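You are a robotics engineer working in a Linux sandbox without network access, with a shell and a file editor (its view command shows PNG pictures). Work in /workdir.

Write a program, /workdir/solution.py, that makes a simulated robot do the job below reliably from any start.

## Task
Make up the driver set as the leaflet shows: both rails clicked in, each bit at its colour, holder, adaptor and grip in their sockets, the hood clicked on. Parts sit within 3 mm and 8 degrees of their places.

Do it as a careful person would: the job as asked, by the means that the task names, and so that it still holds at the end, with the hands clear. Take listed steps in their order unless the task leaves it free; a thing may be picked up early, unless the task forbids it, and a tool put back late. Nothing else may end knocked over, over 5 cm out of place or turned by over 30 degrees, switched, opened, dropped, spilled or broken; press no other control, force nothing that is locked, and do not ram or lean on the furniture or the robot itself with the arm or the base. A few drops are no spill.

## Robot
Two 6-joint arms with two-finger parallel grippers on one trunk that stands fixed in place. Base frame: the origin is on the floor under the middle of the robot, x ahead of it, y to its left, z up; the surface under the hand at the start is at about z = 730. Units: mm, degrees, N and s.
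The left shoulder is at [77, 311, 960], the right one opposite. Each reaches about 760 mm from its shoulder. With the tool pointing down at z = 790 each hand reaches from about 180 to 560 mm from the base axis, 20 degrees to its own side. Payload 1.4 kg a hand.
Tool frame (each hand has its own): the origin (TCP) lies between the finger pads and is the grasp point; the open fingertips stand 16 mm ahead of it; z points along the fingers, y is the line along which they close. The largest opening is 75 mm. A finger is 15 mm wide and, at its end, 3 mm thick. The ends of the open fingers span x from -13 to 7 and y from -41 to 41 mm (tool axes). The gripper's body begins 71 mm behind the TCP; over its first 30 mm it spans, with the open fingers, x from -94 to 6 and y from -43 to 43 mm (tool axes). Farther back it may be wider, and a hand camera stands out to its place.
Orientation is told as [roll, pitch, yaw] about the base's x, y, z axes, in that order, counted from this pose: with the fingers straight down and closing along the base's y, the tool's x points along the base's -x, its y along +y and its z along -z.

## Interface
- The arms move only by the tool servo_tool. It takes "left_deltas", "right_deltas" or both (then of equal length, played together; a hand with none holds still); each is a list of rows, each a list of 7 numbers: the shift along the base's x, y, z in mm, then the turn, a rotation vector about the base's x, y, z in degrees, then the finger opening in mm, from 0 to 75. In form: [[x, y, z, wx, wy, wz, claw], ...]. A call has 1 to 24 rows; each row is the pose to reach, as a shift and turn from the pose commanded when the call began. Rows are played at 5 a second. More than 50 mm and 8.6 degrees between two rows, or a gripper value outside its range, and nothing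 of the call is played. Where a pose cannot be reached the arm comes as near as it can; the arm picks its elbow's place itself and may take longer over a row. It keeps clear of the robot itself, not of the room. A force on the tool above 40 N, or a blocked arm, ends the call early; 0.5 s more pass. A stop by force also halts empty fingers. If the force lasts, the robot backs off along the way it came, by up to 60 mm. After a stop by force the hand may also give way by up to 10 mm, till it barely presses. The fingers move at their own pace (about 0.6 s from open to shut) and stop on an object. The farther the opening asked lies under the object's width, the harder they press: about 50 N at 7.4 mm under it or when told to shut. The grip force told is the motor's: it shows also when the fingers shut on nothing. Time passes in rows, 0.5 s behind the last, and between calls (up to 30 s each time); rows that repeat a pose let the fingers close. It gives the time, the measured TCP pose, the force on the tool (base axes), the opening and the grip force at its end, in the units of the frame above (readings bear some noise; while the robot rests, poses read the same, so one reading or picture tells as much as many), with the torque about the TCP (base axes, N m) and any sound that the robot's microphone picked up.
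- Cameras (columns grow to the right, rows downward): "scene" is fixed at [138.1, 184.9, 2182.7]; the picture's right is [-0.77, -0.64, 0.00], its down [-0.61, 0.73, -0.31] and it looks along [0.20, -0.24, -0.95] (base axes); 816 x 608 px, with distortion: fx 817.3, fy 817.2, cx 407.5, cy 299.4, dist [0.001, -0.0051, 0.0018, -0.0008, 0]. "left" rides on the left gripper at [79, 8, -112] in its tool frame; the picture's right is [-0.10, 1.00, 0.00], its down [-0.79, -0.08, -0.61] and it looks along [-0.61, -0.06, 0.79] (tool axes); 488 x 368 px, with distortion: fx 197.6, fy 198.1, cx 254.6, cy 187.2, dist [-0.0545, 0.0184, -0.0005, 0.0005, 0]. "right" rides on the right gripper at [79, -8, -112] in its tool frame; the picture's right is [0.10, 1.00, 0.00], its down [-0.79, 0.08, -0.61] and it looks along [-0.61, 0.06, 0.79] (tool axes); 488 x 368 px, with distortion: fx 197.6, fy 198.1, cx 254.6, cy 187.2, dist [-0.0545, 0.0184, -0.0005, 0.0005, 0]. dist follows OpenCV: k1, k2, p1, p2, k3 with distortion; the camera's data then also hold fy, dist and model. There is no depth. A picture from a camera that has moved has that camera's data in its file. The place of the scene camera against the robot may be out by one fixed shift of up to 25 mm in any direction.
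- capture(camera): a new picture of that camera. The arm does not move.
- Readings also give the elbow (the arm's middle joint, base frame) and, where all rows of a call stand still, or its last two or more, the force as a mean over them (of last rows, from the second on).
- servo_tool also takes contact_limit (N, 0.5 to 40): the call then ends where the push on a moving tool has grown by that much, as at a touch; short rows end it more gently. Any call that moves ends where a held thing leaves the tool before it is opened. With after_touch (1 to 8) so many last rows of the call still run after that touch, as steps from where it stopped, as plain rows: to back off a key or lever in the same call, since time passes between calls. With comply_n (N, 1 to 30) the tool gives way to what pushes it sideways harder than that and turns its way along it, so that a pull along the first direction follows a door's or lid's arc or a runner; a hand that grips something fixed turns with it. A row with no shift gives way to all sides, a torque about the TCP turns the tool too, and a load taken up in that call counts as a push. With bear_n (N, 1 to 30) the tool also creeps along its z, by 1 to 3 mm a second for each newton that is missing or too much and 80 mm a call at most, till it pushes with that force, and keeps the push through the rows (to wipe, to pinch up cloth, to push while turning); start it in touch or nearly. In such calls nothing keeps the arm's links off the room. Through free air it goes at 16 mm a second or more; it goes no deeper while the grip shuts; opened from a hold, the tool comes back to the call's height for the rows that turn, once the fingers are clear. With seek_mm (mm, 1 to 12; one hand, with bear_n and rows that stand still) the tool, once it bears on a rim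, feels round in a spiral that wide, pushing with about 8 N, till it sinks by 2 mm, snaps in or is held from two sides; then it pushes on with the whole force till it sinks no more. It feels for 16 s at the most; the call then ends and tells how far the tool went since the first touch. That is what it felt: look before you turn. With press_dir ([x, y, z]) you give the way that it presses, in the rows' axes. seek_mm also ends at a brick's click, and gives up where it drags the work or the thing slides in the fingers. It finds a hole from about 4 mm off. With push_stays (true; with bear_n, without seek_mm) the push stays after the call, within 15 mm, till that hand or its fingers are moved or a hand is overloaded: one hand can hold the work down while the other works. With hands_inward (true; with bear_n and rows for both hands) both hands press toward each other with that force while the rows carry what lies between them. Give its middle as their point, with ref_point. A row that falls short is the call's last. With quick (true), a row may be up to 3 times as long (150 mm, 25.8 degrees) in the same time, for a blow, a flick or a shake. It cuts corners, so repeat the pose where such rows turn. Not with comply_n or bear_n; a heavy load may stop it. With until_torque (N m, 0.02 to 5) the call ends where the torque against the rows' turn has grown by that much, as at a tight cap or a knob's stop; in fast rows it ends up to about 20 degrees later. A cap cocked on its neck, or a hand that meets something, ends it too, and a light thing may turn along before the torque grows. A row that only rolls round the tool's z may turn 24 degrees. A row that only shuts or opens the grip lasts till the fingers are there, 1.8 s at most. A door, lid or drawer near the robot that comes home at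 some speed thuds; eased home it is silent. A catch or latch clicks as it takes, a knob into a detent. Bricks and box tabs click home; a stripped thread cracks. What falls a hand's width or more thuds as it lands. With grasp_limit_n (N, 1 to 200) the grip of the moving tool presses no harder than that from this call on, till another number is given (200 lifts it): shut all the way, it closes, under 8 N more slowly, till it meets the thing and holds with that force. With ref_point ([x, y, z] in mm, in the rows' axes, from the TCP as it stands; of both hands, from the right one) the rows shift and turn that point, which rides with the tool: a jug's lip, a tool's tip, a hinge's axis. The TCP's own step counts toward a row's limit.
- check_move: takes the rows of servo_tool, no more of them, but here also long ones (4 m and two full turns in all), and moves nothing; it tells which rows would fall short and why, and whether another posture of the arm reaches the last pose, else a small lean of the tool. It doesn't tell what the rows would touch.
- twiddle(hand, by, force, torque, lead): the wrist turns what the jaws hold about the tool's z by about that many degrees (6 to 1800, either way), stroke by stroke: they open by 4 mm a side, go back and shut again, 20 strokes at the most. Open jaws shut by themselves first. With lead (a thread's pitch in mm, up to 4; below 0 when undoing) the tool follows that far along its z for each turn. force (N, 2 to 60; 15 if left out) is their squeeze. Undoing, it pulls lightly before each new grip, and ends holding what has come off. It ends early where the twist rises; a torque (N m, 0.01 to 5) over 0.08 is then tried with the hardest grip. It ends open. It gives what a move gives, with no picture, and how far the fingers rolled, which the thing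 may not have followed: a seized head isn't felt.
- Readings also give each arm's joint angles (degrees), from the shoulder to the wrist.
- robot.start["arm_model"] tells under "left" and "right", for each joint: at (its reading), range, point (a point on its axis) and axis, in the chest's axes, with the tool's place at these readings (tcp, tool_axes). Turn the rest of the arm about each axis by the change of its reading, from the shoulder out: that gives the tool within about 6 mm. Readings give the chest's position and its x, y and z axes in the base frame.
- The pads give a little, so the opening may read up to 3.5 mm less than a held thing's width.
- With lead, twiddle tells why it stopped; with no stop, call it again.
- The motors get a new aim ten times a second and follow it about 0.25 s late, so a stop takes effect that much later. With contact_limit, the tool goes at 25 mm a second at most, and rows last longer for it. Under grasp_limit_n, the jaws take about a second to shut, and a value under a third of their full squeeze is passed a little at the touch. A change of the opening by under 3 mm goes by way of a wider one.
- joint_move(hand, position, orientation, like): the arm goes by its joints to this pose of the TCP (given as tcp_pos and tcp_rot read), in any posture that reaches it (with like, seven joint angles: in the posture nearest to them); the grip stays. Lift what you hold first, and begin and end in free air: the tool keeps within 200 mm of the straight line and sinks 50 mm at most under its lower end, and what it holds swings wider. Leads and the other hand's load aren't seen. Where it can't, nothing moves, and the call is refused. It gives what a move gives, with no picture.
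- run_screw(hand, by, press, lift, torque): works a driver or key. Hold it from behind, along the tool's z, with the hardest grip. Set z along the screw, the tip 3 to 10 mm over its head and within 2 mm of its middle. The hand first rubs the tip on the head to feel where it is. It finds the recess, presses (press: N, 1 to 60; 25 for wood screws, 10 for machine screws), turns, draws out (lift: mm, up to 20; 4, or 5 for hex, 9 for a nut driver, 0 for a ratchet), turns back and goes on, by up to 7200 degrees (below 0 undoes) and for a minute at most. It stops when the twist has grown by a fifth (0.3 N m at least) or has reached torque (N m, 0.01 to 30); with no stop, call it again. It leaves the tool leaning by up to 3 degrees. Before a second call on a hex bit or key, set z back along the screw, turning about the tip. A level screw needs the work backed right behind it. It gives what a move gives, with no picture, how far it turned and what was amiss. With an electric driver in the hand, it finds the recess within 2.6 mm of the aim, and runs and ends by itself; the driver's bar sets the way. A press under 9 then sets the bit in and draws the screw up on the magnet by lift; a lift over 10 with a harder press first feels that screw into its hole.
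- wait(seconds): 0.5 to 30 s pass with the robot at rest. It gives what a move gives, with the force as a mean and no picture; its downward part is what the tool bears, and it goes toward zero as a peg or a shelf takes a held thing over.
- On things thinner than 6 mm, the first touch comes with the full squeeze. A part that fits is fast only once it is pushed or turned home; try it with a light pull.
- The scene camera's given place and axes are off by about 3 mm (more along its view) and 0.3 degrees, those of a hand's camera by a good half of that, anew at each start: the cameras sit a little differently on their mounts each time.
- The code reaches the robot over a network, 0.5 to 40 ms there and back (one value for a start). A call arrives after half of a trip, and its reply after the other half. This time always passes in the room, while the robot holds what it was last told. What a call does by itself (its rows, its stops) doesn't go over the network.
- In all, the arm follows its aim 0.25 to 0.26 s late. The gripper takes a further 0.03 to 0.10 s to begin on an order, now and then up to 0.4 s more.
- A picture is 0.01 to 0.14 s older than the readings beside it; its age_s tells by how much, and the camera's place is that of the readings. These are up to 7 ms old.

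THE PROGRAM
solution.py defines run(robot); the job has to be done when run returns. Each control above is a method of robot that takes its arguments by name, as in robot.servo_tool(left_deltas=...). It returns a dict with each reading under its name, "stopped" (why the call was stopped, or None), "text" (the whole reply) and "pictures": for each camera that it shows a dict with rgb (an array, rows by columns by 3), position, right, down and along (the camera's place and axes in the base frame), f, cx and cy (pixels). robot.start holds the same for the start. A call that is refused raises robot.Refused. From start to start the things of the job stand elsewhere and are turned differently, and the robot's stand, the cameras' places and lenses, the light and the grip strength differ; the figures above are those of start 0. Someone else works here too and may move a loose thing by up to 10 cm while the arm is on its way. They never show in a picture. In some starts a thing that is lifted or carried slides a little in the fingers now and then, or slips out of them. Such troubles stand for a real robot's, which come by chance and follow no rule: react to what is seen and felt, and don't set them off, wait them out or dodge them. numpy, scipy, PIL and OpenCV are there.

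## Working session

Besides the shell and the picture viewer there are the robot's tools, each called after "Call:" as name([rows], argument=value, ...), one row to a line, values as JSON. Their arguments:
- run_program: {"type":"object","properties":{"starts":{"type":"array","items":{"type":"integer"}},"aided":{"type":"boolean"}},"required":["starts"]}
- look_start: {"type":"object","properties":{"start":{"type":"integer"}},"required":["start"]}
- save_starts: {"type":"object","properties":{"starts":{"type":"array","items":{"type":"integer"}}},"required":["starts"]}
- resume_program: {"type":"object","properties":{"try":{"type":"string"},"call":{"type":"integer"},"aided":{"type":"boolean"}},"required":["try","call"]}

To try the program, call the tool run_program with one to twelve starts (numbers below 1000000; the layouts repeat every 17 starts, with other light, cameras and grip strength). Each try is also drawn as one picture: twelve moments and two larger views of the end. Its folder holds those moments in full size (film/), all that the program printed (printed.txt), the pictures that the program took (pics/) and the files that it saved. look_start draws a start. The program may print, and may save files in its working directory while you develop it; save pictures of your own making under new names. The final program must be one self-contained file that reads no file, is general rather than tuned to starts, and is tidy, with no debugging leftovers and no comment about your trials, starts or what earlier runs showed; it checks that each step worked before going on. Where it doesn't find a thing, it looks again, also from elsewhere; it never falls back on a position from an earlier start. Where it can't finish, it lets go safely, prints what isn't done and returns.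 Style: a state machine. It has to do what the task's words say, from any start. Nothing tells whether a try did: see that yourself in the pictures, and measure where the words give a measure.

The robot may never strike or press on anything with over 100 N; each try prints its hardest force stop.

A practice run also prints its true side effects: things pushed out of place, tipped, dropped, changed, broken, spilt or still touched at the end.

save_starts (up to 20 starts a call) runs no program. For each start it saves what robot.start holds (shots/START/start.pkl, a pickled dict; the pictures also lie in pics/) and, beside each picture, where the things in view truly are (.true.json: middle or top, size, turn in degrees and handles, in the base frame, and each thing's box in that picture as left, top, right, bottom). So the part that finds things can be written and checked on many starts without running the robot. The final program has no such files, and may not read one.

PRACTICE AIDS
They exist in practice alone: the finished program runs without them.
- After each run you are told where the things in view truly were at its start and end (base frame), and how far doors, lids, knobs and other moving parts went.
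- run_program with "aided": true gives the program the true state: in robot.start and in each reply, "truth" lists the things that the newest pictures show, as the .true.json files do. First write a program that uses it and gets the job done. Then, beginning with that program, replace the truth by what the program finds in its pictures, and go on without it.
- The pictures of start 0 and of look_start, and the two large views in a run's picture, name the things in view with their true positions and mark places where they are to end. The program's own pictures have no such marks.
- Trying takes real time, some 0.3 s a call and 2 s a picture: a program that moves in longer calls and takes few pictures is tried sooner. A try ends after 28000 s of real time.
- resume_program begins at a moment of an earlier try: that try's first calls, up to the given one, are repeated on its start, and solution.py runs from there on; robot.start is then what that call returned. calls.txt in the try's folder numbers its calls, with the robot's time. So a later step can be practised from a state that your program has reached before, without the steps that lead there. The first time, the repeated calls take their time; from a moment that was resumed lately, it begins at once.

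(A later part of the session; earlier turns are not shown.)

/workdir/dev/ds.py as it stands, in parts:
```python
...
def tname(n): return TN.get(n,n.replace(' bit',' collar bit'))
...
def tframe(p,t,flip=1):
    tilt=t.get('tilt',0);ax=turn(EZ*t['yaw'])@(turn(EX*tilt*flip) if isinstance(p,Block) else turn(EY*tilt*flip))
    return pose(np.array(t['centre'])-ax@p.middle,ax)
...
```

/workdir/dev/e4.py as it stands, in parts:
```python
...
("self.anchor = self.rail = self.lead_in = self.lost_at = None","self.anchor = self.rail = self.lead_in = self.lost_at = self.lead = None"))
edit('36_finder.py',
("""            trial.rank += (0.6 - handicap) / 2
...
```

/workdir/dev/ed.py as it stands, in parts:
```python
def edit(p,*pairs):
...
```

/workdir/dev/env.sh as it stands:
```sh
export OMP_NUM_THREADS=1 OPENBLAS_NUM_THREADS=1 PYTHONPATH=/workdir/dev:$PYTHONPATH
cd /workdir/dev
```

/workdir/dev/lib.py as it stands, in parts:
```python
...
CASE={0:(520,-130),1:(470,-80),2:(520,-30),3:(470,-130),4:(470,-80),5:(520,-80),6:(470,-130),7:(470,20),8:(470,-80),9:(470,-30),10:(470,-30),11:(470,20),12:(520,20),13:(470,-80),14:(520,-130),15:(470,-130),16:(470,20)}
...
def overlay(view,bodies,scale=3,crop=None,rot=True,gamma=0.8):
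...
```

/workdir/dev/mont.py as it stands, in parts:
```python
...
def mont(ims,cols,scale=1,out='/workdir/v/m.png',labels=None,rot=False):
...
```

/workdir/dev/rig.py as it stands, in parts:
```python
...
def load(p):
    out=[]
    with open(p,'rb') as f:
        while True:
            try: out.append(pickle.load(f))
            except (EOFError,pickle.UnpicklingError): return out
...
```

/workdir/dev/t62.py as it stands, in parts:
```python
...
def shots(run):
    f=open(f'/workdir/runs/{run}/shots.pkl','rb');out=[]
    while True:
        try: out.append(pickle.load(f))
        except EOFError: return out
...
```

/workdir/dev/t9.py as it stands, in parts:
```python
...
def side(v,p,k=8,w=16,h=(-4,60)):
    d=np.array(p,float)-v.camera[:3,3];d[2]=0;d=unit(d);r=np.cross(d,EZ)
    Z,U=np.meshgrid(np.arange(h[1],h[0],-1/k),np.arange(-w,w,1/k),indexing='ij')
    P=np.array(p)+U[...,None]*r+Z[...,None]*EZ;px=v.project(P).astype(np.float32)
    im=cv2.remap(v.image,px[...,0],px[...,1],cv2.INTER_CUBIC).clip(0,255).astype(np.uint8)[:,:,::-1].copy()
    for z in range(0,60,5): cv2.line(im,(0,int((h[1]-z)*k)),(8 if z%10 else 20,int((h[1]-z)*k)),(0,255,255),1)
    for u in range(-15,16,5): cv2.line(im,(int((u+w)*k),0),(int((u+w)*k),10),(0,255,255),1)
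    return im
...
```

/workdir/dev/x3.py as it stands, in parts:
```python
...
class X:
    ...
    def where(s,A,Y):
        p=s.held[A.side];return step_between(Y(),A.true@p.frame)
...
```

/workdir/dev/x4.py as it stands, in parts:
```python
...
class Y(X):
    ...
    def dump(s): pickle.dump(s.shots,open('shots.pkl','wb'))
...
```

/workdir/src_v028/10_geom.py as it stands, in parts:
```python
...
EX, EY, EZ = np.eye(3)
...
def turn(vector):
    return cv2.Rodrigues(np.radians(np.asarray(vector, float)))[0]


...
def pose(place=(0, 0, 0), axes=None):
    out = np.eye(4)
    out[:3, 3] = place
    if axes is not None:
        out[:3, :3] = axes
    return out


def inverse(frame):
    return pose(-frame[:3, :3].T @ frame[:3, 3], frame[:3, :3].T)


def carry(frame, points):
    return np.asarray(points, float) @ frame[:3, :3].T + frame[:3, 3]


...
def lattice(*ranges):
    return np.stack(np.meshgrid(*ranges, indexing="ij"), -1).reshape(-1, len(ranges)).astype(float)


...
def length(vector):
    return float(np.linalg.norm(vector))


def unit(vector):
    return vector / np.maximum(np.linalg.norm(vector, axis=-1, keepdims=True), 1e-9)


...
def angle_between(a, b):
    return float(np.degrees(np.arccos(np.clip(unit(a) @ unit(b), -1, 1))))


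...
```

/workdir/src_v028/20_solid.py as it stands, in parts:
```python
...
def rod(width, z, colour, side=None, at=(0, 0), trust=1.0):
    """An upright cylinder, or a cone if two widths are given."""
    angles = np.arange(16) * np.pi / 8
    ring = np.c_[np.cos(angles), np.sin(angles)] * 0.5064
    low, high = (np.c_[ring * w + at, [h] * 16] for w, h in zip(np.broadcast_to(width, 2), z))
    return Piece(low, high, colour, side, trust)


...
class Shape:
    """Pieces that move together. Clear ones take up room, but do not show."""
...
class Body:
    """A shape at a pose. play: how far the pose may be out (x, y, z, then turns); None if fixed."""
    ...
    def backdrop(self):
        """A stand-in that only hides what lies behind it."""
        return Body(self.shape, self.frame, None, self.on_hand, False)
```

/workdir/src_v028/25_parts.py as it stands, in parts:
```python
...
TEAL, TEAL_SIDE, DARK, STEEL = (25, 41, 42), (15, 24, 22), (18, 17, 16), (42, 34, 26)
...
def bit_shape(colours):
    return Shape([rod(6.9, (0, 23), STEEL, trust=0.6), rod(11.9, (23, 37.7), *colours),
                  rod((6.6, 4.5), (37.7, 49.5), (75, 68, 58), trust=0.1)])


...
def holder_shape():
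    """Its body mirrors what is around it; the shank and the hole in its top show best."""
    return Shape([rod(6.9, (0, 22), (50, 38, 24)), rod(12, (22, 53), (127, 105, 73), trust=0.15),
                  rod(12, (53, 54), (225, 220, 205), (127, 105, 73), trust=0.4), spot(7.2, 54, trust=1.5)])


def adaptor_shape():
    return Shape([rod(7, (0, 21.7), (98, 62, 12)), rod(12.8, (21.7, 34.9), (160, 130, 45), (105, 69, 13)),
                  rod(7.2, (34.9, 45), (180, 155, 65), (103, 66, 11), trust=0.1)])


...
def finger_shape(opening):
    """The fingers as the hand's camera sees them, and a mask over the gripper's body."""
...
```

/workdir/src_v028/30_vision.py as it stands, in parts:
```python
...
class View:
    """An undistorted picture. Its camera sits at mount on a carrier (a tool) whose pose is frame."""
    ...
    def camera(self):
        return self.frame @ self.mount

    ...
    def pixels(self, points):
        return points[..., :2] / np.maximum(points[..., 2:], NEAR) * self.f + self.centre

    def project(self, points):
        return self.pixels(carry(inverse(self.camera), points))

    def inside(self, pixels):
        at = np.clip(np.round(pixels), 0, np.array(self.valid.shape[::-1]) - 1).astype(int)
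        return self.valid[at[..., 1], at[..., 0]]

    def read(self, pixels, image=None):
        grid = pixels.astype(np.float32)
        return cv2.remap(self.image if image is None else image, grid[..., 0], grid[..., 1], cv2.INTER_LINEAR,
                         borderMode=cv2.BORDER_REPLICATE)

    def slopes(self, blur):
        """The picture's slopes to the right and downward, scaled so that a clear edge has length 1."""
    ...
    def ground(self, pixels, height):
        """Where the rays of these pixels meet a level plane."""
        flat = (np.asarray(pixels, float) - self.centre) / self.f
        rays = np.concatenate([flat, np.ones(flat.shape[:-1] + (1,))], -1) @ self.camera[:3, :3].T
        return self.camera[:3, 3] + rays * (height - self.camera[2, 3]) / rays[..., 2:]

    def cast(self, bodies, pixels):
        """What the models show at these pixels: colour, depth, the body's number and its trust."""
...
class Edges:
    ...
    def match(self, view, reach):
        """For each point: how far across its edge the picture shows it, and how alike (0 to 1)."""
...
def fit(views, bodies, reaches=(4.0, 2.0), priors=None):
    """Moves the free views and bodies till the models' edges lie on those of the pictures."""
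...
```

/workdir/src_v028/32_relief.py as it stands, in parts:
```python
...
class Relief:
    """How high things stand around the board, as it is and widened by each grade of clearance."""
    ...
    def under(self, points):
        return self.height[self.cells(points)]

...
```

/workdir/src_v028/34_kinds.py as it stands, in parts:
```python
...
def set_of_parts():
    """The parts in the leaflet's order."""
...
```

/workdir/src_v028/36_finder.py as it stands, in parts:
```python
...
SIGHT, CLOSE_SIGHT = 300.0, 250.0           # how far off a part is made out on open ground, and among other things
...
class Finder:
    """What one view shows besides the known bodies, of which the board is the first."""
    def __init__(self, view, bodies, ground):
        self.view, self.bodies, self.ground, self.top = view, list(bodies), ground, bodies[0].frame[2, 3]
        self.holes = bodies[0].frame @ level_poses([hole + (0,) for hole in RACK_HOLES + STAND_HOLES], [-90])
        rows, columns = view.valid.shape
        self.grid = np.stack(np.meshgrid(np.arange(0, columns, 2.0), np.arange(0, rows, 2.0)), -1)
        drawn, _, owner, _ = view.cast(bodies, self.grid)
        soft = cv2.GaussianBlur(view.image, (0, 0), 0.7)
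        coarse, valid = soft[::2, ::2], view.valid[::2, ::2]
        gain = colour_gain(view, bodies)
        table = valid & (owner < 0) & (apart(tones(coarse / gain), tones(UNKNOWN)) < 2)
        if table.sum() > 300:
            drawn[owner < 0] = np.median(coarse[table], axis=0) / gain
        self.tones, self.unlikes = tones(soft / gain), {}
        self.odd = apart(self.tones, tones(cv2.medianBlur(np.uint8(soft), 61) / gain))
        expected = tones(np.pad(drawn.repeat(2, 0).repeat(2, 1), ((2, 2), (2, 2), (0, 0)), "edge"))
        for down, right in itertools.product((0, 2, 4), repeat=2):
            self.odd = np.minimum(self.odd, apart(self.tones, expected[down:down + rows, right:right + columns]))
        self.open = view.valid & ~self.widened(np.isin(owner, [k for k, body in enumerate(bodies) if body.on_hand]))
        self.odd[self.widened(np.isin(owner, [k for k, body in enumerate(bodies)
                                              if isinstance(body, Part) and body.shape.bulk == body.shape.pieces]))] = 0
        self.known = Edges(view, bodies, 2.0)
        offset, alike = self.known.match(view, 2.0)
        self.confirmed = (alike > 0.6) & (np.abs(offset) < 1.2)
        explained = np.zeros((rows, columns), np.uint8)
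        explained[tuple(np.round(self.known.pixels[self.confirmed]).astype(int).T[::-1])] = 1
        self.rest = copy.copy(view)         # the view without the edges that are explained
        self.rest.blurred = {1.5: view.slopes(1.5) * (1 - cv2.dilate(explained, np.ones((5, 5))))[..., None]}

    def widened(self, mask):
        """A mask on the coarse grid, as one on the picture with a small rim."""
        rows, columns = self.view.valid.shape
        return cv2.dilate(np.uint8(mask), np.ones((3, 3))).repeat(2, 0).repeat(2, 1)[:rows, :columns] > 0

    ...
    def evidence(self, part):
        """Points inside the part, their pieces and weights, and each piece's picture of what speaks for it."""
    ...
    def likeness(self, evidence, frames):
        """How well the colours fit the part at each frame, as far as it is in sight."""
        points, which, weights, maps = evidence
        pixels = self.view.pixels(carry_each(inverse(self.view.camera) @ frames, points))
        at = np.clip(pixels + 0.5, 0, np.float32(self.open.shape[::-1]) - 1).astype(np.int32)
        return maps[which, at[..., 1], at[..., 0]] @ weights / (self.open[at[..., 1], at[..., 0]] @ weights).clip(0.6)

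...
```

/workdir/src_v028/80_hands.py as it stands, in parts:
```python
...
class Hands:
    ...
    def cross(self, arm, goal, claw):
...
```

```bash
cd /workdir; . dev/env.sh; cat > t71.py <<'E'
# builds the set of fallen pegs: views after each drop, with the truth
from ds import *
import re
out=[]
for d in sorted(glob.glob('/workdir/runs/029_start*')):
    run=d.split('/')[-1];L=open(d+'/out.txt').read().splitlines();C=load(d+'/calls.pkl');SH=load(d+'/shots.pkl');s0=int(run.split('start')[1])%17
    ev=[(int(m[1]),m[2]) for m in (re.match(r'(\d+) DROP (.*) (LIFT|CROSS|DOWN)',l) for l in L) if m and m[2] not in('rail','hood')]
    ev+=[(int(b.split()[0]),' '.join(b.split()[2:-1])) for a,b in zip([l for l in L if l.split()[1].isupper()],[l for l in L if l.split()[1].isupper()][1:]) if ' SET_DOWN' in a and ' LET_GO' in b and 'rail' not in a and 'hood' not in a]
    for n,name in sorted(ev):
        end=min([int(l.split()[0]) for l in L if int(l.split()[0])>n and l.split()[1] in('GRASP','SKIP','DRAW_IN')]+[10**6])
        S=[s for s in SH if n+1<s['n']<=end and s['placed']][:7]
        T=[t for s in S for t in C[s['n']][2].get('truth') or [] if t['name']==tname(name)]
        if not T or not S: print('none',run,n,name);continue
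        t=T[-1];M=S[0]['fixed'][0]@pose(-np.array(CASE[s0]+(740,)))
        out.append(dict(run=run,n=n,name=name,t=t,M=M,shots=[dict(s,pic=C[s['n']][2]['pictures'][s['side']]) for s in S]))
        print(len(out)-1,run[-2:],n,name,[s['n'] for s in S],np.array(t['centre'])-(CASE[s0]+(740,)),t.get('tilt'),t['yaw'])
pickle.dump(out,open('fallen.pkl','wb'))
print(t)
E
python3 t71.py
cat > fl.py <<'E'
from ds import *
F=pickle.load(open('/workdir/dev/fallen.pkl','rb'))
def case(i):
    c=F[i];P={p.name:p for p in set_of_parts()};part=P[c['name']];V=[]
    for s in c['shots']:
        v=View(s['pic'],s['frame'],s['mount'])
        B=[Body(BOARD,s['fixed'][0]),Body(CASES,s['fixed'][1]),Body(LEAF,s['fixed'][2],used=False),Body(finger_shape(s['opening']),np.eye(4),on_hand=True,used=False)]
        for n,f,h,u,_,_ in s['parts']:
            if n!=c['name']: q=copy.copy(P[n]);q.frame,q.used,q.play=f,u,None;B.append(q)
        V.append((v,B))
    return part,V,c['M']@tframe(part,c['t']),Relief(V[0][1][0],V[0][1][:3])
E
cat > t72.py <<'E'
from fl import *
ims=[];L=[]
for i in eval(sys.argv[1]):
    part,V,T,g=case(i)
    V.sort(key=lambda vb:length(vb[0].camera[:3,3]-T[:3,3]))
    v,B=next((v,B) for v,B in V if v.inside(v.project(carry(T,part.shape.cloud))).all() and (v.cast(B,v.project(carry(T,[part.middle])))[2]!=3).all())
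    f=Finder(v,B,g);c=np.clip(v.project(carry(T,part.middle)),40,np.array(v.valid.shape[::-1])-41).astype(int);crop=(c[0]-40,c[1]-40,c[0]+40,c[1]+40)
    o=cv2.resize(np.uint8(f.odd.clip(0,3)*85)[crop[1]:crop[3],crop[0]:crop[2]],None,fx=2,fy=2)[::-1,::-1]
    ims+=[overlay(v,[Body(BOARD,pose((0,0,-1e4)))],2,crop),np.dstack([o]*3).copy()];L+=[i,i]
mont(ims,10,1,'/workdir/v/a.png',L)
E
python3 t72.py 'range(len(F))'
```

```text
0 34 279 orange bit [285, 287, 289, 291, 293, 295, 297] [ 7. 59. 33.] 0 -28.0
1 34 563 yellow bit [568, 570] [66. 79.  6.] 90 -95.0
2 34 589 yellow bit [593, 595] [-168.   53.   -4.] 90 29.0
3 34 611 yellow bit [615, 617] [-70.  58.  25.] 0 -153.0
4 34 772 white bit [776, 781] [-136.   61.   15.] 0 120.0
5 34 844 adaptor [850, 852, 854, 856, 858, 860, 862] [-18.   0.  28.] 0 90.0
6 34 1035 grip [1041, 1043, 1045, 1047, 1049, 1051, 1053] [-16. -59.  31.] 0 47.0
7 36 230 orange bit [236, 238, 240, 244, 246, 250, 254] [-13.  43.  15.] 105 109.0
8 36 391 yellow bit [397, 399] [ 6. 35. 33.] 0 -30.0
9 36 501 purple bit [506, 508, 510, 512, 514, 516, 518] [ 65. 219.  13.] 114 -102.0
10 36 597 purple bit [601, 605] [-142.   -8.   -4.] 90 -151.0
11 36 717 white bit [722, 724, 726, 728, 730, 732, 734] [ 66. 164.   6.] 90 19.0
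12 36 788 adaptor [792, 794] [-127.  -33.   -4.] 90 -152.0
13 38 162 orange bit [169, 171, 173, 175, 178, 181, 184] [10. 69. 43.] 27 -79.0
14 38 359 green bit [367, 369] [-19.  19.  21.] 99 -92.0
15 38 382 green bit [386, 389, 391] [-64.   3.   6.] 90 27.0
16 38 407 green bit [411, 413] [-68.  59.  25.] 0 77.0
17 38 424 green bit [428, 430, 432, 434, 436, 439, 442] [-105.   50.    1.] 111 117.0
18 38 600 white bit [605, 607] [ 80. 229.   6.] 90 -111.0
19 38 621 white bit [625, 628] [-136.  107.   -4.] 90 150.0
20 38 644 white bit [648, 650, 653] [-167.  213.   -4.] 90 0.0
21 38 669 white bit [673, 677] [-72.  58.  25.] 0 -94.0
22 38 735 white bit [739, 741] [-67.  62.  25.] 0 -93.0
23 38 892 white bit [896, 898] [-67.  61.  25.] 0 -92.0
24 38 965 adaptor [970, 972, 974, 976, 978, 980, 982] [-13. -79.  19.] 61 151.0
25 41 142 red bit [148, 150, 152, 154, 156, 158, 160] [-17. 111.  11.] 110 6.0
26 41 296 orange bit [302, 304, 306, 310, 315, 317, 319] [-16.  35.  12.] 90 161.0
27 41 403 yellow bit [409, 411, 413, 415, 417, 419, 421] [-213.  -53.   -4.] 90 12.0
28 41 459 yellow bit [463, 465] [-171. -150.   -4.] 90 -1.0
29 41 480 yellow bit [484, 486] [-70. -22.  25.] 0 -31.0
30 41 598 pink bit [603, 605, 607, 609, 611, 614, 616] [  2. 258.  14.] 117 -105.0
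31 41 756 grip [760, 762] [-135.  -63.    0.] 90 30.0
32 41 777 grip [781, 783] [-68. -22.  25.] 0 -82.0
33 43 163 orange bit [167, 170, 172, 175, 179, 181, 185] [ 6. 58. 33.] 0 -92.0
34 43 221 green bit [226, 228, 230, 232, 234, 236, 238] [  1. 298.  14.] 118 -105.0
35 43 561 holder [566, 568, 570, 572, 574, 576, 578] [ -37. -237.   27.] 6 -91.0
36 43 817 grip [823, 825, 827, 829, 831, 833, 835] [-17. -59.  31.] 0 43.0
37 47 125 red bit [130, 132, 134, 136, 138, 140, 142] [ 34. 261.  39.] 0 -90.0
38 47 512 red bit [516, 518] [-70.  28.  25.] 0 -64.0
39 47 787 holder [792, 794, 796, 798, 800, 802, 804] [ -43. -236.   35.] 19 -90.0
40 47 1018 adaptor [1024, 1026, 1028, 1030, 1032, 1034, 1036] [-134.   -4.   -4.] 90 119.0
{'name': 'gold socket adaptor', 'centre': [336.0, -84.0, 736.0], 'size': [13.0, 13.0, 45.0], 'yaw': 119.0, 'tilt': 90, 'foot_top_z': [729.0, 744.0]}Traceback (most recent call last):
  File "/workdir/dev/t72.py", line 6, in <module>
    v,B=next((v,B) for v,B in V if v.inside(v.project(carry(T,part.shape.cloud))).all() and (v.cast(B,v.project(carry(T,[part.middle])))[2]!=3).all())
        ~~~~^^^^^^^^^^^^^^^^^^^^^^^^^^^^^^^^^^^^^^^^^^^^^^^^^^^^^^^^^^^^^^^^^^^^^^^^^^^^^^^^^^^^^^^^^^^^^^^^^^^^^^^^^^^^^^^^^^^^^^^^^^^^^^^^^^^^^^^^^^
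StopIteration
```

View /workdir/v/a.png

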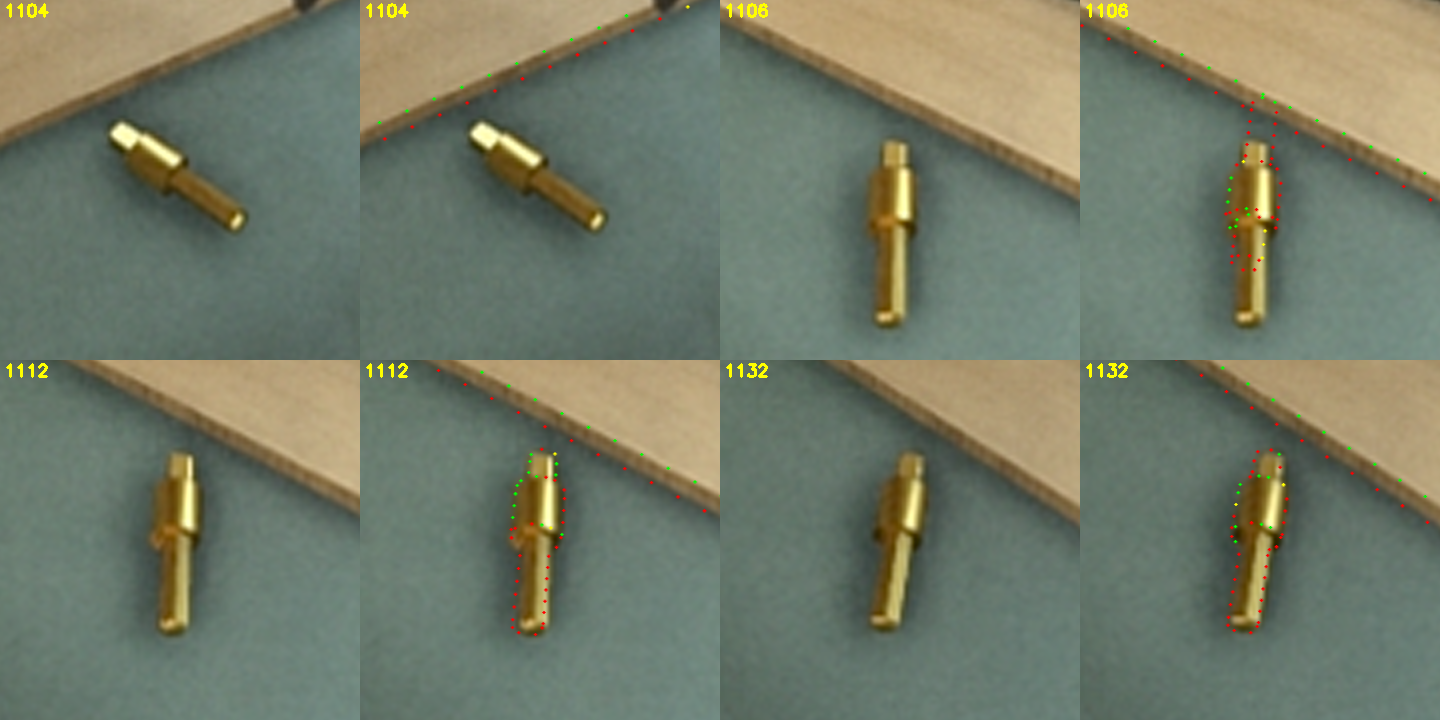

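```bash
cd /workdir; . dev/env.sh; sed -i 's/v,B=next((v,B) for v,B in V if \(.*\))$/v,B=next(((v,B) for v,B in V if \1),V[0])/' t72.py; python3 t72.py '[0,1,2,5,6,7,9,10,11,12,13,14,15,17,18,20,24,25,26,27,30,31,34,35,36,37,39,40,19,28]'
```

```text
(no output)
```

View /workdir/v/a.png

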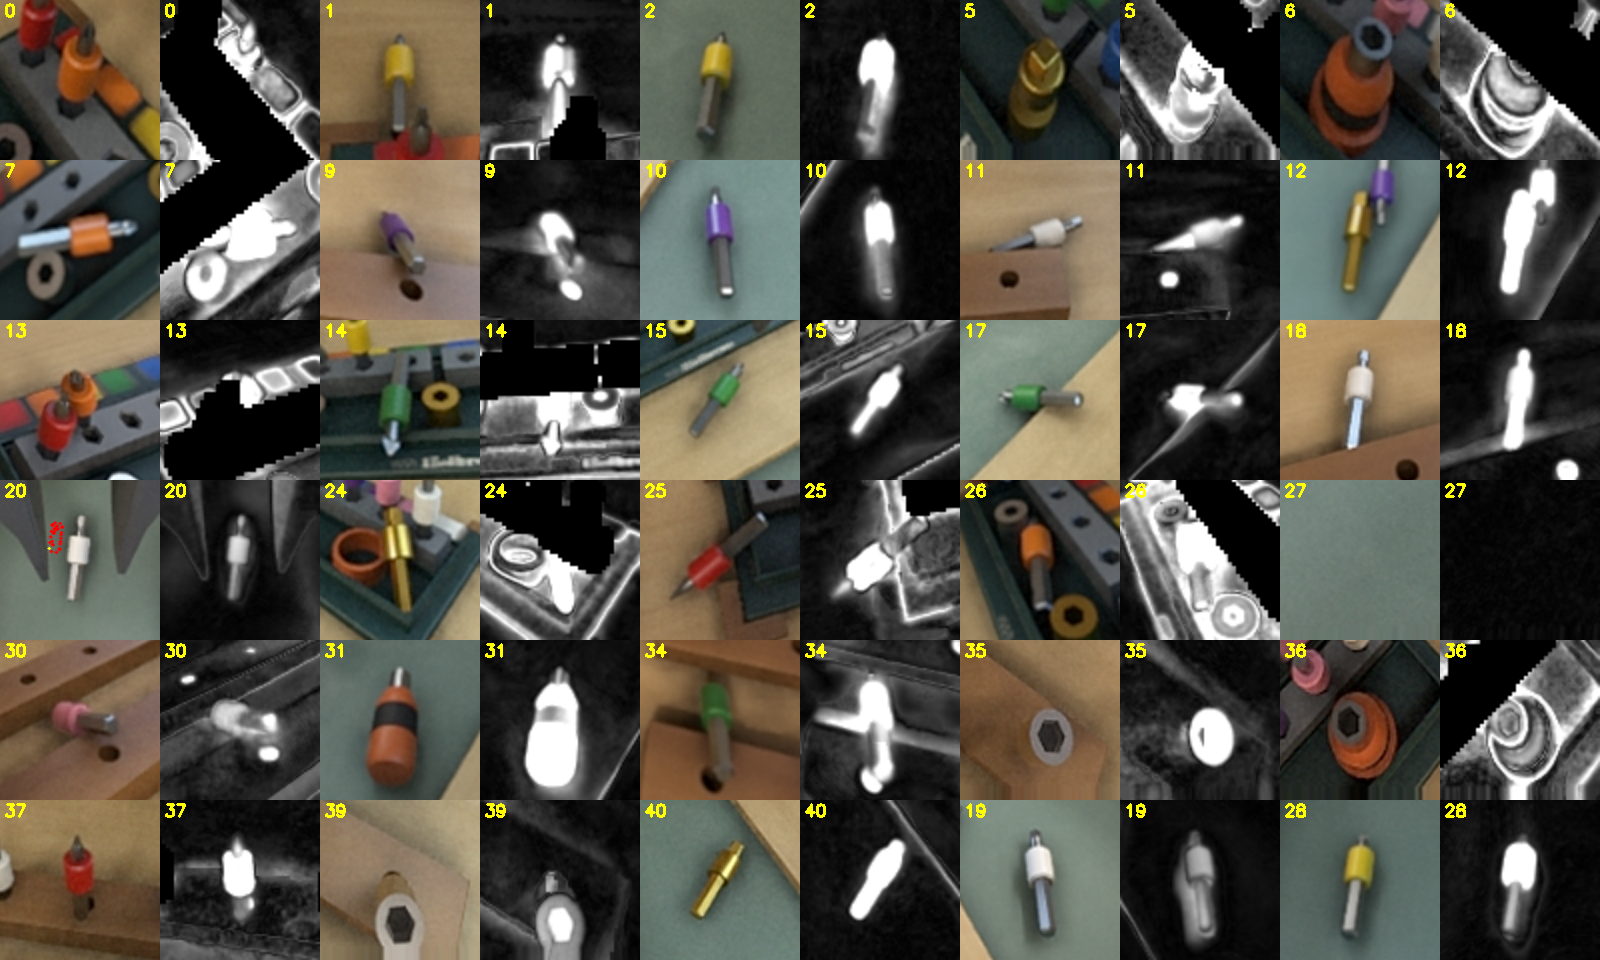

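```bash
cd /workdir; . dev/env.sh; python3 - <<'E'
from ed import edit
edit('25_parts.py',
('''    return Shape([rod(6.9, (0, 23), STEEL, trust=0.6), rod(11.9, (23, 37.7), *colours),
                  rod((6.6, 4.5), (37.7, 49.5), (75, 68, 58), trust=0.1)])''','''    return Shape([rod(6.9, (0, 23), (120, 118, 115), STEEL, trust=0.6), rod(11.9, (23, 37.7), *colours),
                  rod((6.6, 4.5), (37.7, 49.5), (75, 68, 58), trust=0.1)])'''),
('''Shape([rod(7, (0, 21.7), (98, 62, 12)), rod''','''Shape([rod(7, (0, 21.7), (160, 130, 45), (98, 62, 12)), rod'''),
('''Shape([rod(6.9, (0, 22), (50, 38, 24)), rod(12, (22, 53), (127, 105, 73), trust=0.15),''','''Shape([rod(6.9, (0, 22), (120, 118, 115), (50, 38, 24)), rod(12, (22, 53), (190, 190, 190), (127, 105, 73), trust=0.15),'''))
edit('36_finder.py',
('''        self.odd[self.widened(np.isin(owner, [k for k, body in enumerate(bodies)
''','''        self.unexpected = self.odd.copy()
        self.odd[self.widened(np.isin(owner, [k for k, body in enumerate(bodies)
'''))
E
cat > t73.py <<'E'
from fl import *
def outline_score(finder,peg,frames):
    view=finder.view;local=inverse(view.camera)@frames
    P=[(z,np.ptp(p.corners[:,0])/2) for p in peg.shape.pieces if np.ptp(p.corners[:,2])>4 for z in np.arange(p.corners[:,2].min()+2,p.corners[:,2].max()-1,4)]
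    z,r=np.array(P).T
    axis=local[:,None,:3,2];mid=local[:,None,:3,3]+axis*z[:,None];side=unit(np.cross(axis,mid))
    sl=finder.rest.slopes(1.5);tot=0
    for s in(1,-1):
        px=view.pixels(mid+s*r[:,None]*side);n=unit(side[...,:2])
        at=np.clip(px+.5,0,np.array(sl.shape[1::-1])-1).astype(np.int32);g=sl[at[...,1],at[...,0]]
        tot=tot+np.linalg.norm(g[...,:3]*n[...,:1]+g[...,3:]*n[...,1:],axis=-1)*finder.open[at[...,1],at[...,0]]
    return tot.mean(1)/2
def aimed(peg,centres,axes):
    x=unit(axes*axes[:,2:]-EZ+1e-6*EX);fr=np.tile(np.eye(4),(len(axes),1,1));fr[:,:3,0]=x;fr[:,:3,1]=np.cross(axes,x);fr[:,:3,2]=axes;fr[:,:3,3]=centres-axes*peg.waist;return fr
def triangulate(finders,peg,W=1.0):
    ev=[]
    for f in finders: f.odd=f.unexpected;ev.append(f.evidence(peg))
    pts,which,weights,_=ev[0];main=np.bincount(which,weights).argmax()
    last=finders[-1];mid=last.view.ground(last.view.centre,last.top)
    vox=lattice(np.arange(-180,181,3.5)+mid[0],np.arange(-180,181,3.5)+mid[1],np.arange(-5,56,3.5)+last.top)
    h=vox[:,2]-last.ground.under(vox);vox=vox[(h>2)&(h<48)]
    votes=[]
    for f,e in zip(finders,ev):
        px=f.view.project(vox);st=cv2.blur(e[3][main].clip(0),(7,7));at=np.clip(px+.5,0,np.array(st.shape[::-1])-1).astype(int)
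        votes.append(st[at[:,1],at[:,0]]*(np.linalg.norm(vox-f.view.camera[:3,3],axis=1)<SIGHT+30))
    sc=np.sort(votes,axis=0)[:-1].sum(0);out=[];rng=np.random.default_rng(0)
    for _ in range(3):
        k=sc.argmax()
        if sc[k]<.2: break
        c0=vox[k];s0=sc[k];sc=sc*(np.linalg.norm(vox-c0,axis=1)>14)
        use=[(f,e) for f,e,v in zip(finders,ev,votes) if v[k]>.1]
        def score(fr): return sum(f.likeness(e,fr)*.5+W*outline_score(f,peg,fr) for f,e in use)/len(use)
        cs=c0+rng.normal(0,2,(4000,3));ax=unit(rng.normal(size=(4000,3)));s=score(aimed(peg,cs,ax))
        for j in range(3):
            b=s.argmax();c,a=cs[b],ax[b];s=np.where(ax@a>.8,-9,s)
            for sp in(1,.5,.25):
                c2=c+rng.normal(0,2.5*sp,(300,3));a2=unit(a+rng.normal(0,.15*sp,(300,3)));s2=score(aimed(peg,c2,a2));top=np.argsort(-s2)[:8];c,a=c2[top].mean(0),unit(a2[top].mean(0))
            fr=aimed(peg,c[None],a[None])[0];t=Body(peg.shape,fr,np.array([2,2,2,4,4,4.]));t.pre=fr
            t.s=s2.max();t.s0=s0;t.nv=len(use)
            fit([f.view for f,_ in use],[b.backdrop() for b in last.bodies if not b.on_hand]+[t],(2.5,1.5));t.merit=t.s+t.match*.7;out.append(t)
    return sorted(out,key=lambda t:-t.merit)
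if __name__=='__main__':
  for i in eval(sys.argv[1]):
    part,V,T,g=case(i);t0=time.time()
    fs=[Finder(v,B,g) for v,B in V[:5]];t1=time.time()
    R=triangulate(fs,part)
    def err(fr): return length(carry(fr,part.waist*EZ)-carry(T,part.waist*EZ)),angle_between(fr[:3,2],T[:3,2])
    print(i,part.name[:6],'t%d'%F[i]['t'].get('tilt',0),len(fs),'%.1f %.1f'%(t1-t0,time.time()-t1),' | '.join('v%.1f/%d s%.2f m%.2f n%d e%.1f/%d pre%.1f/%d'%(t.s0,t.nv,t.s,t.match,t.seen,*err(t.frame),*err(t.pre)) for t in R[:2]),flush=True)
E
python3 t73.py 'range(len(F))'
```

```text
0 orange t0 5 0.8 0.8 v3.4/4 s0.77 m0.28 n65 e35.0/136 pre36.5/137 | v3.4/4 s0.78 m0.16 n64 e41.0/153 pre41.1/155
1 yellow t90 2 0.3 0.1 
2 yellow t90 2 0.2 0.4 v1.4/2 s1.29 m0.52 n67 e9.1/89 pre10.6/94 | v0.3/2 s1.27 m0.51 n67 e9.6/87 pre10.9/91
3 yellow t0 2 0.3 0.4 v0.5/2 s1.19 m0.80 n65 e0.3/1 pre1.3/0 | v1.5/2 s1.21 m0.66 n64 e1.1/0 pre3.7/3
4 white  t0 2 0.3 0.3 v0.6/2 s0.94 m0.95 n56 e0.8/0 pre1.3/1 | v0.6/2 s0.94 m0.80 n56 e1.1/0 pre4.0/5
5 adapto t0 5 0.7 1.0 v5.8/5 s1.09 m0.53 n119 e2.6/13 pre3.9/13 | v5.6/5 s1.12 m0.48 n118 e3.5/12 pre8.4/14
6 grip t0 5 0.7 1.9 v4.8/5 s0.29 m0.29 n423 e18.3/114 pre18.8/115 | v4.1/5 s0.32 m0.18 n357 e22.2/117 pre23.8/123
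7 orange t105 5 0.8 1.0 v1.9/5 s0.39 m0.32 n65 e46.8/105 pre49.3/104 | v1.2/5 s0.42 m0.27 n97 e56.6/130 pre56.7/134
8 yellow t0 2 0.3 0.1 
9 purple t114 5 0.6 0.1 
10 purple t90 2 0.3 0.3 v1.3/2 s1.13 m0.17 n46 e4.5/82 pre4.6/82 | v1.3/2 s1.13 m0.16 n50 e6.1/84 pre5.8/83
11 white  t90 5 0.6 0.8 v5.8/5 s1.41 m0.36 n111 e8.7/72 pre7.2/71 | v5.8/5 s1.38 m0.37 n78 e7.9/106 pre8.0/106
12 adapto t90 2 0.3 0.4 v1.4/2 s1.48 m0.61 n79 e8.7/86 pre8.6/89 | v1.4/2 s1.49 m0.36 n62 e6.6/89 pre6.7/91
13 orange t27 5 0.7 0.9 v1.4/4 s0.68 m0.25 n97 e39.6/122 pre38.7/120 | v1.4/4 s0.63 m0.24 n73 e40.2/139 pre39.2/138
14 green  t99 2 0.3 0.1 
15 green  t90 3 0.4 0.6 v1.5/3 s1.15 m0.57 n58 e9.0/98 pre8.9/97 | v1.5/3 s1.13 m0.54 n69 e7.7/83 pre8.0/86
16 green  t0 2 0.3 0.3 v0.4/2 s1.22 m0.86 n74 e0.5/0 pre0.6/1 | v1.5/2 s1.24 m0.76 n67 e0.8/0 pre2.7/1
17 green  t111 5 0.7 0.7 v1.1/4 s0.26 m0.72 n44 e144.0/30 pre143.5/28 | v1.2/4 s0.34 m0.42 n58 e136.8/155 pre136.6/157
18 white  t90 2 0.2 0.4 v1.5/2 s1.49 m0.59 n63 e9.4/89 pre12.1/90 | v1.5/2 s1.48 m0.34 n32 e9.1/79 pre10.3/81
19 white  t90 2 0.3 0.4 v0.4/2 s1.06 m0.27 n51 e11.0/89 pre11.1/87 | v0.4/2 s1.02 m0.25 n40 e8.4/72 pre7.8/73
20 white  t90 3 0.3 0.5 v1.4/2 s1.56 m0.51 n34 e5.9/90 pre6.9/90 | v1.4/2 s1.60 m0.43 n37 e6.4/89 pre7.4/89
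21 white  t0 2 0.2 0.4 v1.5/2 s1.32 m0.49 n57 e1.7/0 pre3.7/1 | v0.7/2 s1.20 m0.39 n61 e3.6/2 pre4.8/7
22 white  t0 2 0.2 0.4 v1.5/2 s1.37 m0.76 n48 e4.0/6 pre1.9/10 | v1.5/2 s1.47 m0.58 n29 e15.8/35 pre15.3/36
23 white  t0 2 0.2 0.4 v1.5/2 s1.36 m0.91 n51 e3.4/2 pre2.4/4 | v1.5/2 s1.46 m0.57 n61 e13.5/166 pre15.1/159
24 adapto t61 5 0.7 0.9 v5.6/5 s1.29 m0.48 n173 e8.3/84 pre8.7/79 | v5.1/5 s1.32 m0.34 n170 e15.9/117 pre15.4/115
25 red bi t110 5 0.7 0.1 
26 orange t90 5 0.8 0.9 v6.0/5 s1.31 m0.65 n149 e8.2/88 pre8.5/89 | v3.5/4 s1.24 m0.61 n115 e8.8/86 pre10.8/86
27 yellow t90 5 0.7 0.2 v0.3/2 s0.36 m0.38 n25 e256.4/91 pre259.2/88 | v0.3/2 s0.40 m0.21 n20 e260.8/97 pre260.0/98
28 yellow t90 2 0.3 0.4 v1.5/2 s1.43 m0.50 n64 e7.7/89 pre8.6/91 | v0.9/2 s1.33 m0.43 n63 e12.5/88 pre11.9/88
29 yellow t0 2 0.3 0.1 
30 pink b t117 5 0.6 0.1 
31 grip t90 2 0.3 0.8 v1.4/2 s1.09 m0.58 n156 e2.4/88 pre6.1/88 | v1.4/2 s1.01 m0.41 n162 e5.8/86 pre6.6/87
32 grip t0 2 0.3 0.8 v1.3/2 s0.32 m0.20 n147 e121.2/100 pre122.1/98 | v1.3/2 s0.32 m0.18 n103 e122.1/111 pre123.1/114
33 orange t0 5 0.8 0.7 v2.8/3 s0.94 m0.35 n15 e46.7/92 pre46.8/93 | v2.8/3 s0.95 m0.33 n32 e51.0/133 pre51.3/133
34 green  t118 5 0.6 0.8 v3.7/5 s1.07 m0.37 n117 e9.1/88 pre11.2/92 | v0.9/2 s1.03 m0.18 n46 e21.2/111 pre20.1/112
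35 holder t6 5 0.7 0.9 v4.4/5 s0.94 m0.25 n116 e10.5/138 pre9.6/139 | v4.4/5 s0.63 m0.30 n191 e7.5/26 pre9.8/25
36 grip t0 5 0.7 1.6 v2.7/5 s0.36 m0.29 n341 e20.8/135 pre22.5/140 | v2.7/5 s0.18 m0.21 n320 e24.2/116 pre27.2/121
37 red bi t0 5 0.7 0.9 v4.3/5 s0.91 m0.66 n123 e0.5/2 pre3.2/2 | v5.7/5 s0.92 m0.53 n124 e1.7/1 pre5.9/2
38 red bi t0 2 0.3 0.4 v1.4/2 s1.30 m0.86 n59 e1.1/0 pre4.9/2 | v0.9/2 s1.27 m0.89 n54 e1.0/1 pre2.8/2
39 holder t19 5 0.7 0.9 v3.6/4 s0.89 m0.39 n117 e6.4/141 pre7.2/141 | v3.6/4 s0.57 m0.13 n165 e12.6/28 pre10.4/27
40 adapto t90 5 0.7 1.0 v2.6/5 s0.73 m0.50 n69 e157.6/84 pre159.7/83 | v2.6/5 s0.73 m0.26 n42 e158.6/98 pre158.9/99
```

```bash
cd /workdir; . dev/env.sh; python3 - <<'E'
s=open('t73.py').read()
s=s.replace("mid=last.view.ground(last.view.centre,last.top)","mid=np.mean([f.view.frame[:3,3] for f in finders],0)")
s=s.replace("def err(fr): return length(carry(fr,part.waist*EZ)-carry(T,part.waist*EZ)),angle_between(fr[:3,2],T[:3,2])",
"""tt=F[i]['t'];ax=F[i]['M'][:3,:3]@turn(EZ*tt['yaw'])@turn(EX*tt.get('tilt',0))@EZ
    def err(fr): return length(carry(fr,part.middle)-carry(T,part.middle)),angle_between(fr[:3,2],ax)""")
open('t73.py','w').write(s)
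E
python3 t73.py 'range(len(F))'
```

```text
0 orange t0 5 1.0 1.3 v5.7/5 s0.81 m0.32 n147 e5.9/157 pre6.3/160 | v5.7/5 s0.82 m0.28 n159 e8.4/127 pre9.5/131
1 yellow t90 2 0.3 0.5 v1.1/2 s1.21 m0.47 n68 e1.7/179 pre3.2/176 | v1.3/2 s1.21 m0.42 n65 e1.0/179 pre2.2/174
2 yellow t90 2 0.3 0.3 v1.4/2 s1.28 m0.29 n48 e9.2/137 pre8.2/137 | v1.4/2 s1.16 m0.42 n45 e8.3/31 pre9.3/33
3 yellow t0 2 0.3 0.3 v1.2/2 s1.19 m0.71 n66 e0.8/1 pre2.7/2 | v1.5/2 s1.21 m0.68 n71 e1.2/1 pre4.1/1
4 white  t0 2 0.3 0.5 v0.6/2 s0.96 m0.94 n59 e1.0/0 pre3.0/1 | v0.6/2 s0.78 m0.44 n58 e3.4/16 pre3.1/20
5 adapto t0 5 0.7 1.0 v5.6/5 s1.06 m0.53 n116 e4.6/16 pre5.4/15 | v5.8/5 s1.12 m0.44 n116 e4.2/14 pre8.6/15
6 grip t0 5 0.7 1.7 v4.3/5 s0.31 m0.25 n357 e17.2/125 pre20.7/125 | v4.6/5 s0.30 m0.21 n480 e17.9/110 pre18.5/112
7 orange t105 5 0.9 1.1 v5.9/5 s1.29 m0.78 n154 e0.4/122 pre2.8/121 | v4.2/5 s1.29 m0.77 n156 e0.6/124 pre2.4/125
8 yellow t0 2 0.3 0.5 v1.5/2 s0.96 m0.75 n53 e0.9/2 pre3.1/6 | v1.1/2 s1.09 m0.23 n65 e6.7/150 pre7.0/150
9 purple t114 5 0.7 0.8 v2.6/4 s1.04 m0.45 n51 e22.0/81 pre20.4/83 | v2.6/4 s1.05 m0.42 n88 e9.4/126 pre8.3/127
10 purple t90 2 0.3 0.5 v0.4/2 s1.11 m0.26 n60 e1.4/147 pre2.5/147 | v1.2/2 s1.08 m0.28 n58 e9.2/145 pre10.1/143
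11 white  t90 5 0.8 1.0 v5.8/5 s1.41 m0.54 n113 e0.7/9 pre2.1/13 | v5.8/5 s1.41 m0.38 n67 e8.6/126 pre8.6/128
12 adapto t90 2 0.3 0.4 v1.4/2 s1.48 m0.38 n61 e5.4/56 pre5.9/53 | v1.4/2 s1.48 m0.35 n72 e6.2/30 pre4.5/31
13 orange t27 5 0.9 1.2 v6.0/5 s1.06 m0.69 n142 e0.9/35 pre1.8/36 | v6.0/5 s1.07 m0.36 n130 e1.9/17 pre2.1/14
14 green  t99 2 0.4 0.5 v1.5/2 s1.18 m0.68 n66 e1.1/4 pre2.5/3 | v1.5/2 s1.19 m0.60 n38 e1.7/44 pre2.8/44
15 green  t90 3 0.5 0.6 v1.6/2 s1.30 m0.66 n57 e2.5/2 pre5.1/6 | v1.6/2 s1.31 m0.53 n32 e4.5/29 pre4.2/29
16 green  t0 2 0.3 0.4 v1.1/2 s1.25 m0.85 n71 e0.8/0 pre1.7/1 | v1.5/2 s1.26 m0.71 n68 e1.0/0 pre3.0/0
17 green  t111 5 0.9 0.9 v5.5/5 s1.22 m0.31 n154 e2.7/138 pre1.9/137 | v2.5/3 s1.26 m0.18 n93 e8.7/161 pre6.8/162
18 white  t90 2 0.3 0.4 v1.5/2 s1.49 m0.61 n64 e0.3/176 pre2.4/176 | v1.5/2 s1.46 m0.52 n66 e4.5/169 pre7.1/166
19 white  t90 2 0.3 0.4 v0.4/2 s1.11 m0.33 n47 e12.1/99 pre12.8/101 | v0.4/2 s0.96 m0.34 n44 e6.4/132 pre6.7/134
20 white  t90 3 0.3 0.5 v1.4/2 s1.56 m0.60 n29 e8.8/101 pre8.8/101 | v1.4/2 s1.60 m0.50 n38 e7.0/78 pre8.0/78
21 white  t0 2 0.3 0.5 v1.5/2 s1.33 m0.78 n64 e1.1/0 pre3.2/3 | v0.7/2 s1.24 m0.53 n68 e1.9/0 pre3.1/2
22 white  t0 2 0.3 0.4 v1.5/2 s1.38 m0.85 n38 e25.1/5 pre25.8/4 | v1.5/2 s1.42 m0.70 n39 e13.0/18 pre11.3/20
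23 white  t0 2 0.3 0.4 v1.5/2 s1.48 m0.70 n27 e35.0/36 pre35.4/37 | v1.5/2 s1.50 m0.54 n50 e30.5/77 pre29.9/76
24 adapto t61 5 0.8 1.1 v5.0/5 s1.29 m0.40 n180 e5.2/22 pre7.2/25 | v5.2/5 s1.29 m0.37 n170 e2.1/12 pre1.3/15
25 red bi t110 5 0.8 1.2 v3.7/4 s1.18 m0.60 n156 e1.2/138 pre0.8/135 | v3.7/4 s1.14 m0.58 n147 e1.0/142 pre0.9/150
26 orange t90 5 0.9 1.1 v6.0/5 s1.31 m0.65 n153 e0.9/4 pre2.3/2 | v6.0/5 s1.29 m0.58 n152 e1.6/12 pre1.4/16
27 yellow t90 5 0.9 1.1 v1.9/5 s0.34 m0.57 n77 e261.9/26 pre261.8/28 | v1.5/5 s0.33 m0.39 n116 e256.3/159 pre257.2/160
28 yellow t90 2 0.3 0.4 v1.3/2 s1.36 m0.80 n63 e0.9/176 pre3.1/177 | v1.5/2 s1.43 m0.52 n66 e4.0/158 pre0.7/154
29 yellow t0 2 0.3 0.5 v0.5/2 s1.24 m0.87 n79 e1.3/1 pre2.2/2 | v1.5/2 s1.25 m0.56 n69 e1.7/0 pre3.3/3
30 pink b t117 5 0.8 1.1 v5.3/5 s1.13 m0.39 n140 e1.1/124 pre2.7/123 | v5.8/5 s1.13 m0.37 n144 e1.1/125 pre0.8/126
31 grip t90 2 0.3 1.0 v1.4/2 s0.47 m0.17 n131 e160.3/76 pre160.2/75 | v1.4/2 s0.45 m0.17 n146 e161.6/70 pre161.6/68
32 grip t0 2 0.3 0.8 v1.3/2 s0.33 m0.19 n84 e125.9/115 pre125.8/114 | v1.3/2 s0.30 m0.15 n140 e125.7/94 pre126.2/94
33 orange t0 5 0.9 0.8 v2.7/3 s0.94 m0.51 n14 e50.6/85 pre50.7/86 | v2.7/3 s0.94 m0.32 n37 e45.4/162 pre46.3/163
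34 green  t118 5 0.7 1.0 v4.0/5 s1.06 m0.37 n120 e0.7/120 pre1.8/123 | v3.2/5 s1.03 m0.33 n117 e1.4/120 pre5.9/122
35 holder t6 5 0.8 0.9 v2.4/4 s1.13 m0.20 n113 e19.7/149 pre19.9/149 | v4.6/5 s0.88 m0.17 n124 e26.2/142 pre26.3/142
36 grip t0 5 0.8 1.7 v3.0/4 s0.07 m0.22 n191 e120.5/111 pre119.6/109 | v3.0/4 s0.08 m0.12 n255 e115.7/111 pre116.1/116
37 red bi t0 5 0.7 1.1 v5.6/5 s0.93 m0.59 n134 e1.2/1 pre5.6/1 | v3.4/5 s0.87 m0.67 n140 e0.4/2 pre2.1/3
38 red bi t0 2 0.4 0.5 v1.5/2 s1.30 m0.91 n59 e1.0/0 pre3.7/1 | v0.7/2 s1.20 m0.89 n59 e0.8/1 pre2.8/2
39 holder t19 5 0.8 0.9 v3.3/4 s0.90 m0.37 n119 e22.4/160 pre23.7/159 | v1.7/3 s0.76 m0.31 n59 e87.5/165 pre87.6/167
40 adapto t90 5 0.9 0.9 v2.9/3 s1.42 m0.20 n87 e9.1/114 pre9.6/114 | v2.9/3 s1.42 m0.17 n92 e6.7/73 pre7.1/74
```

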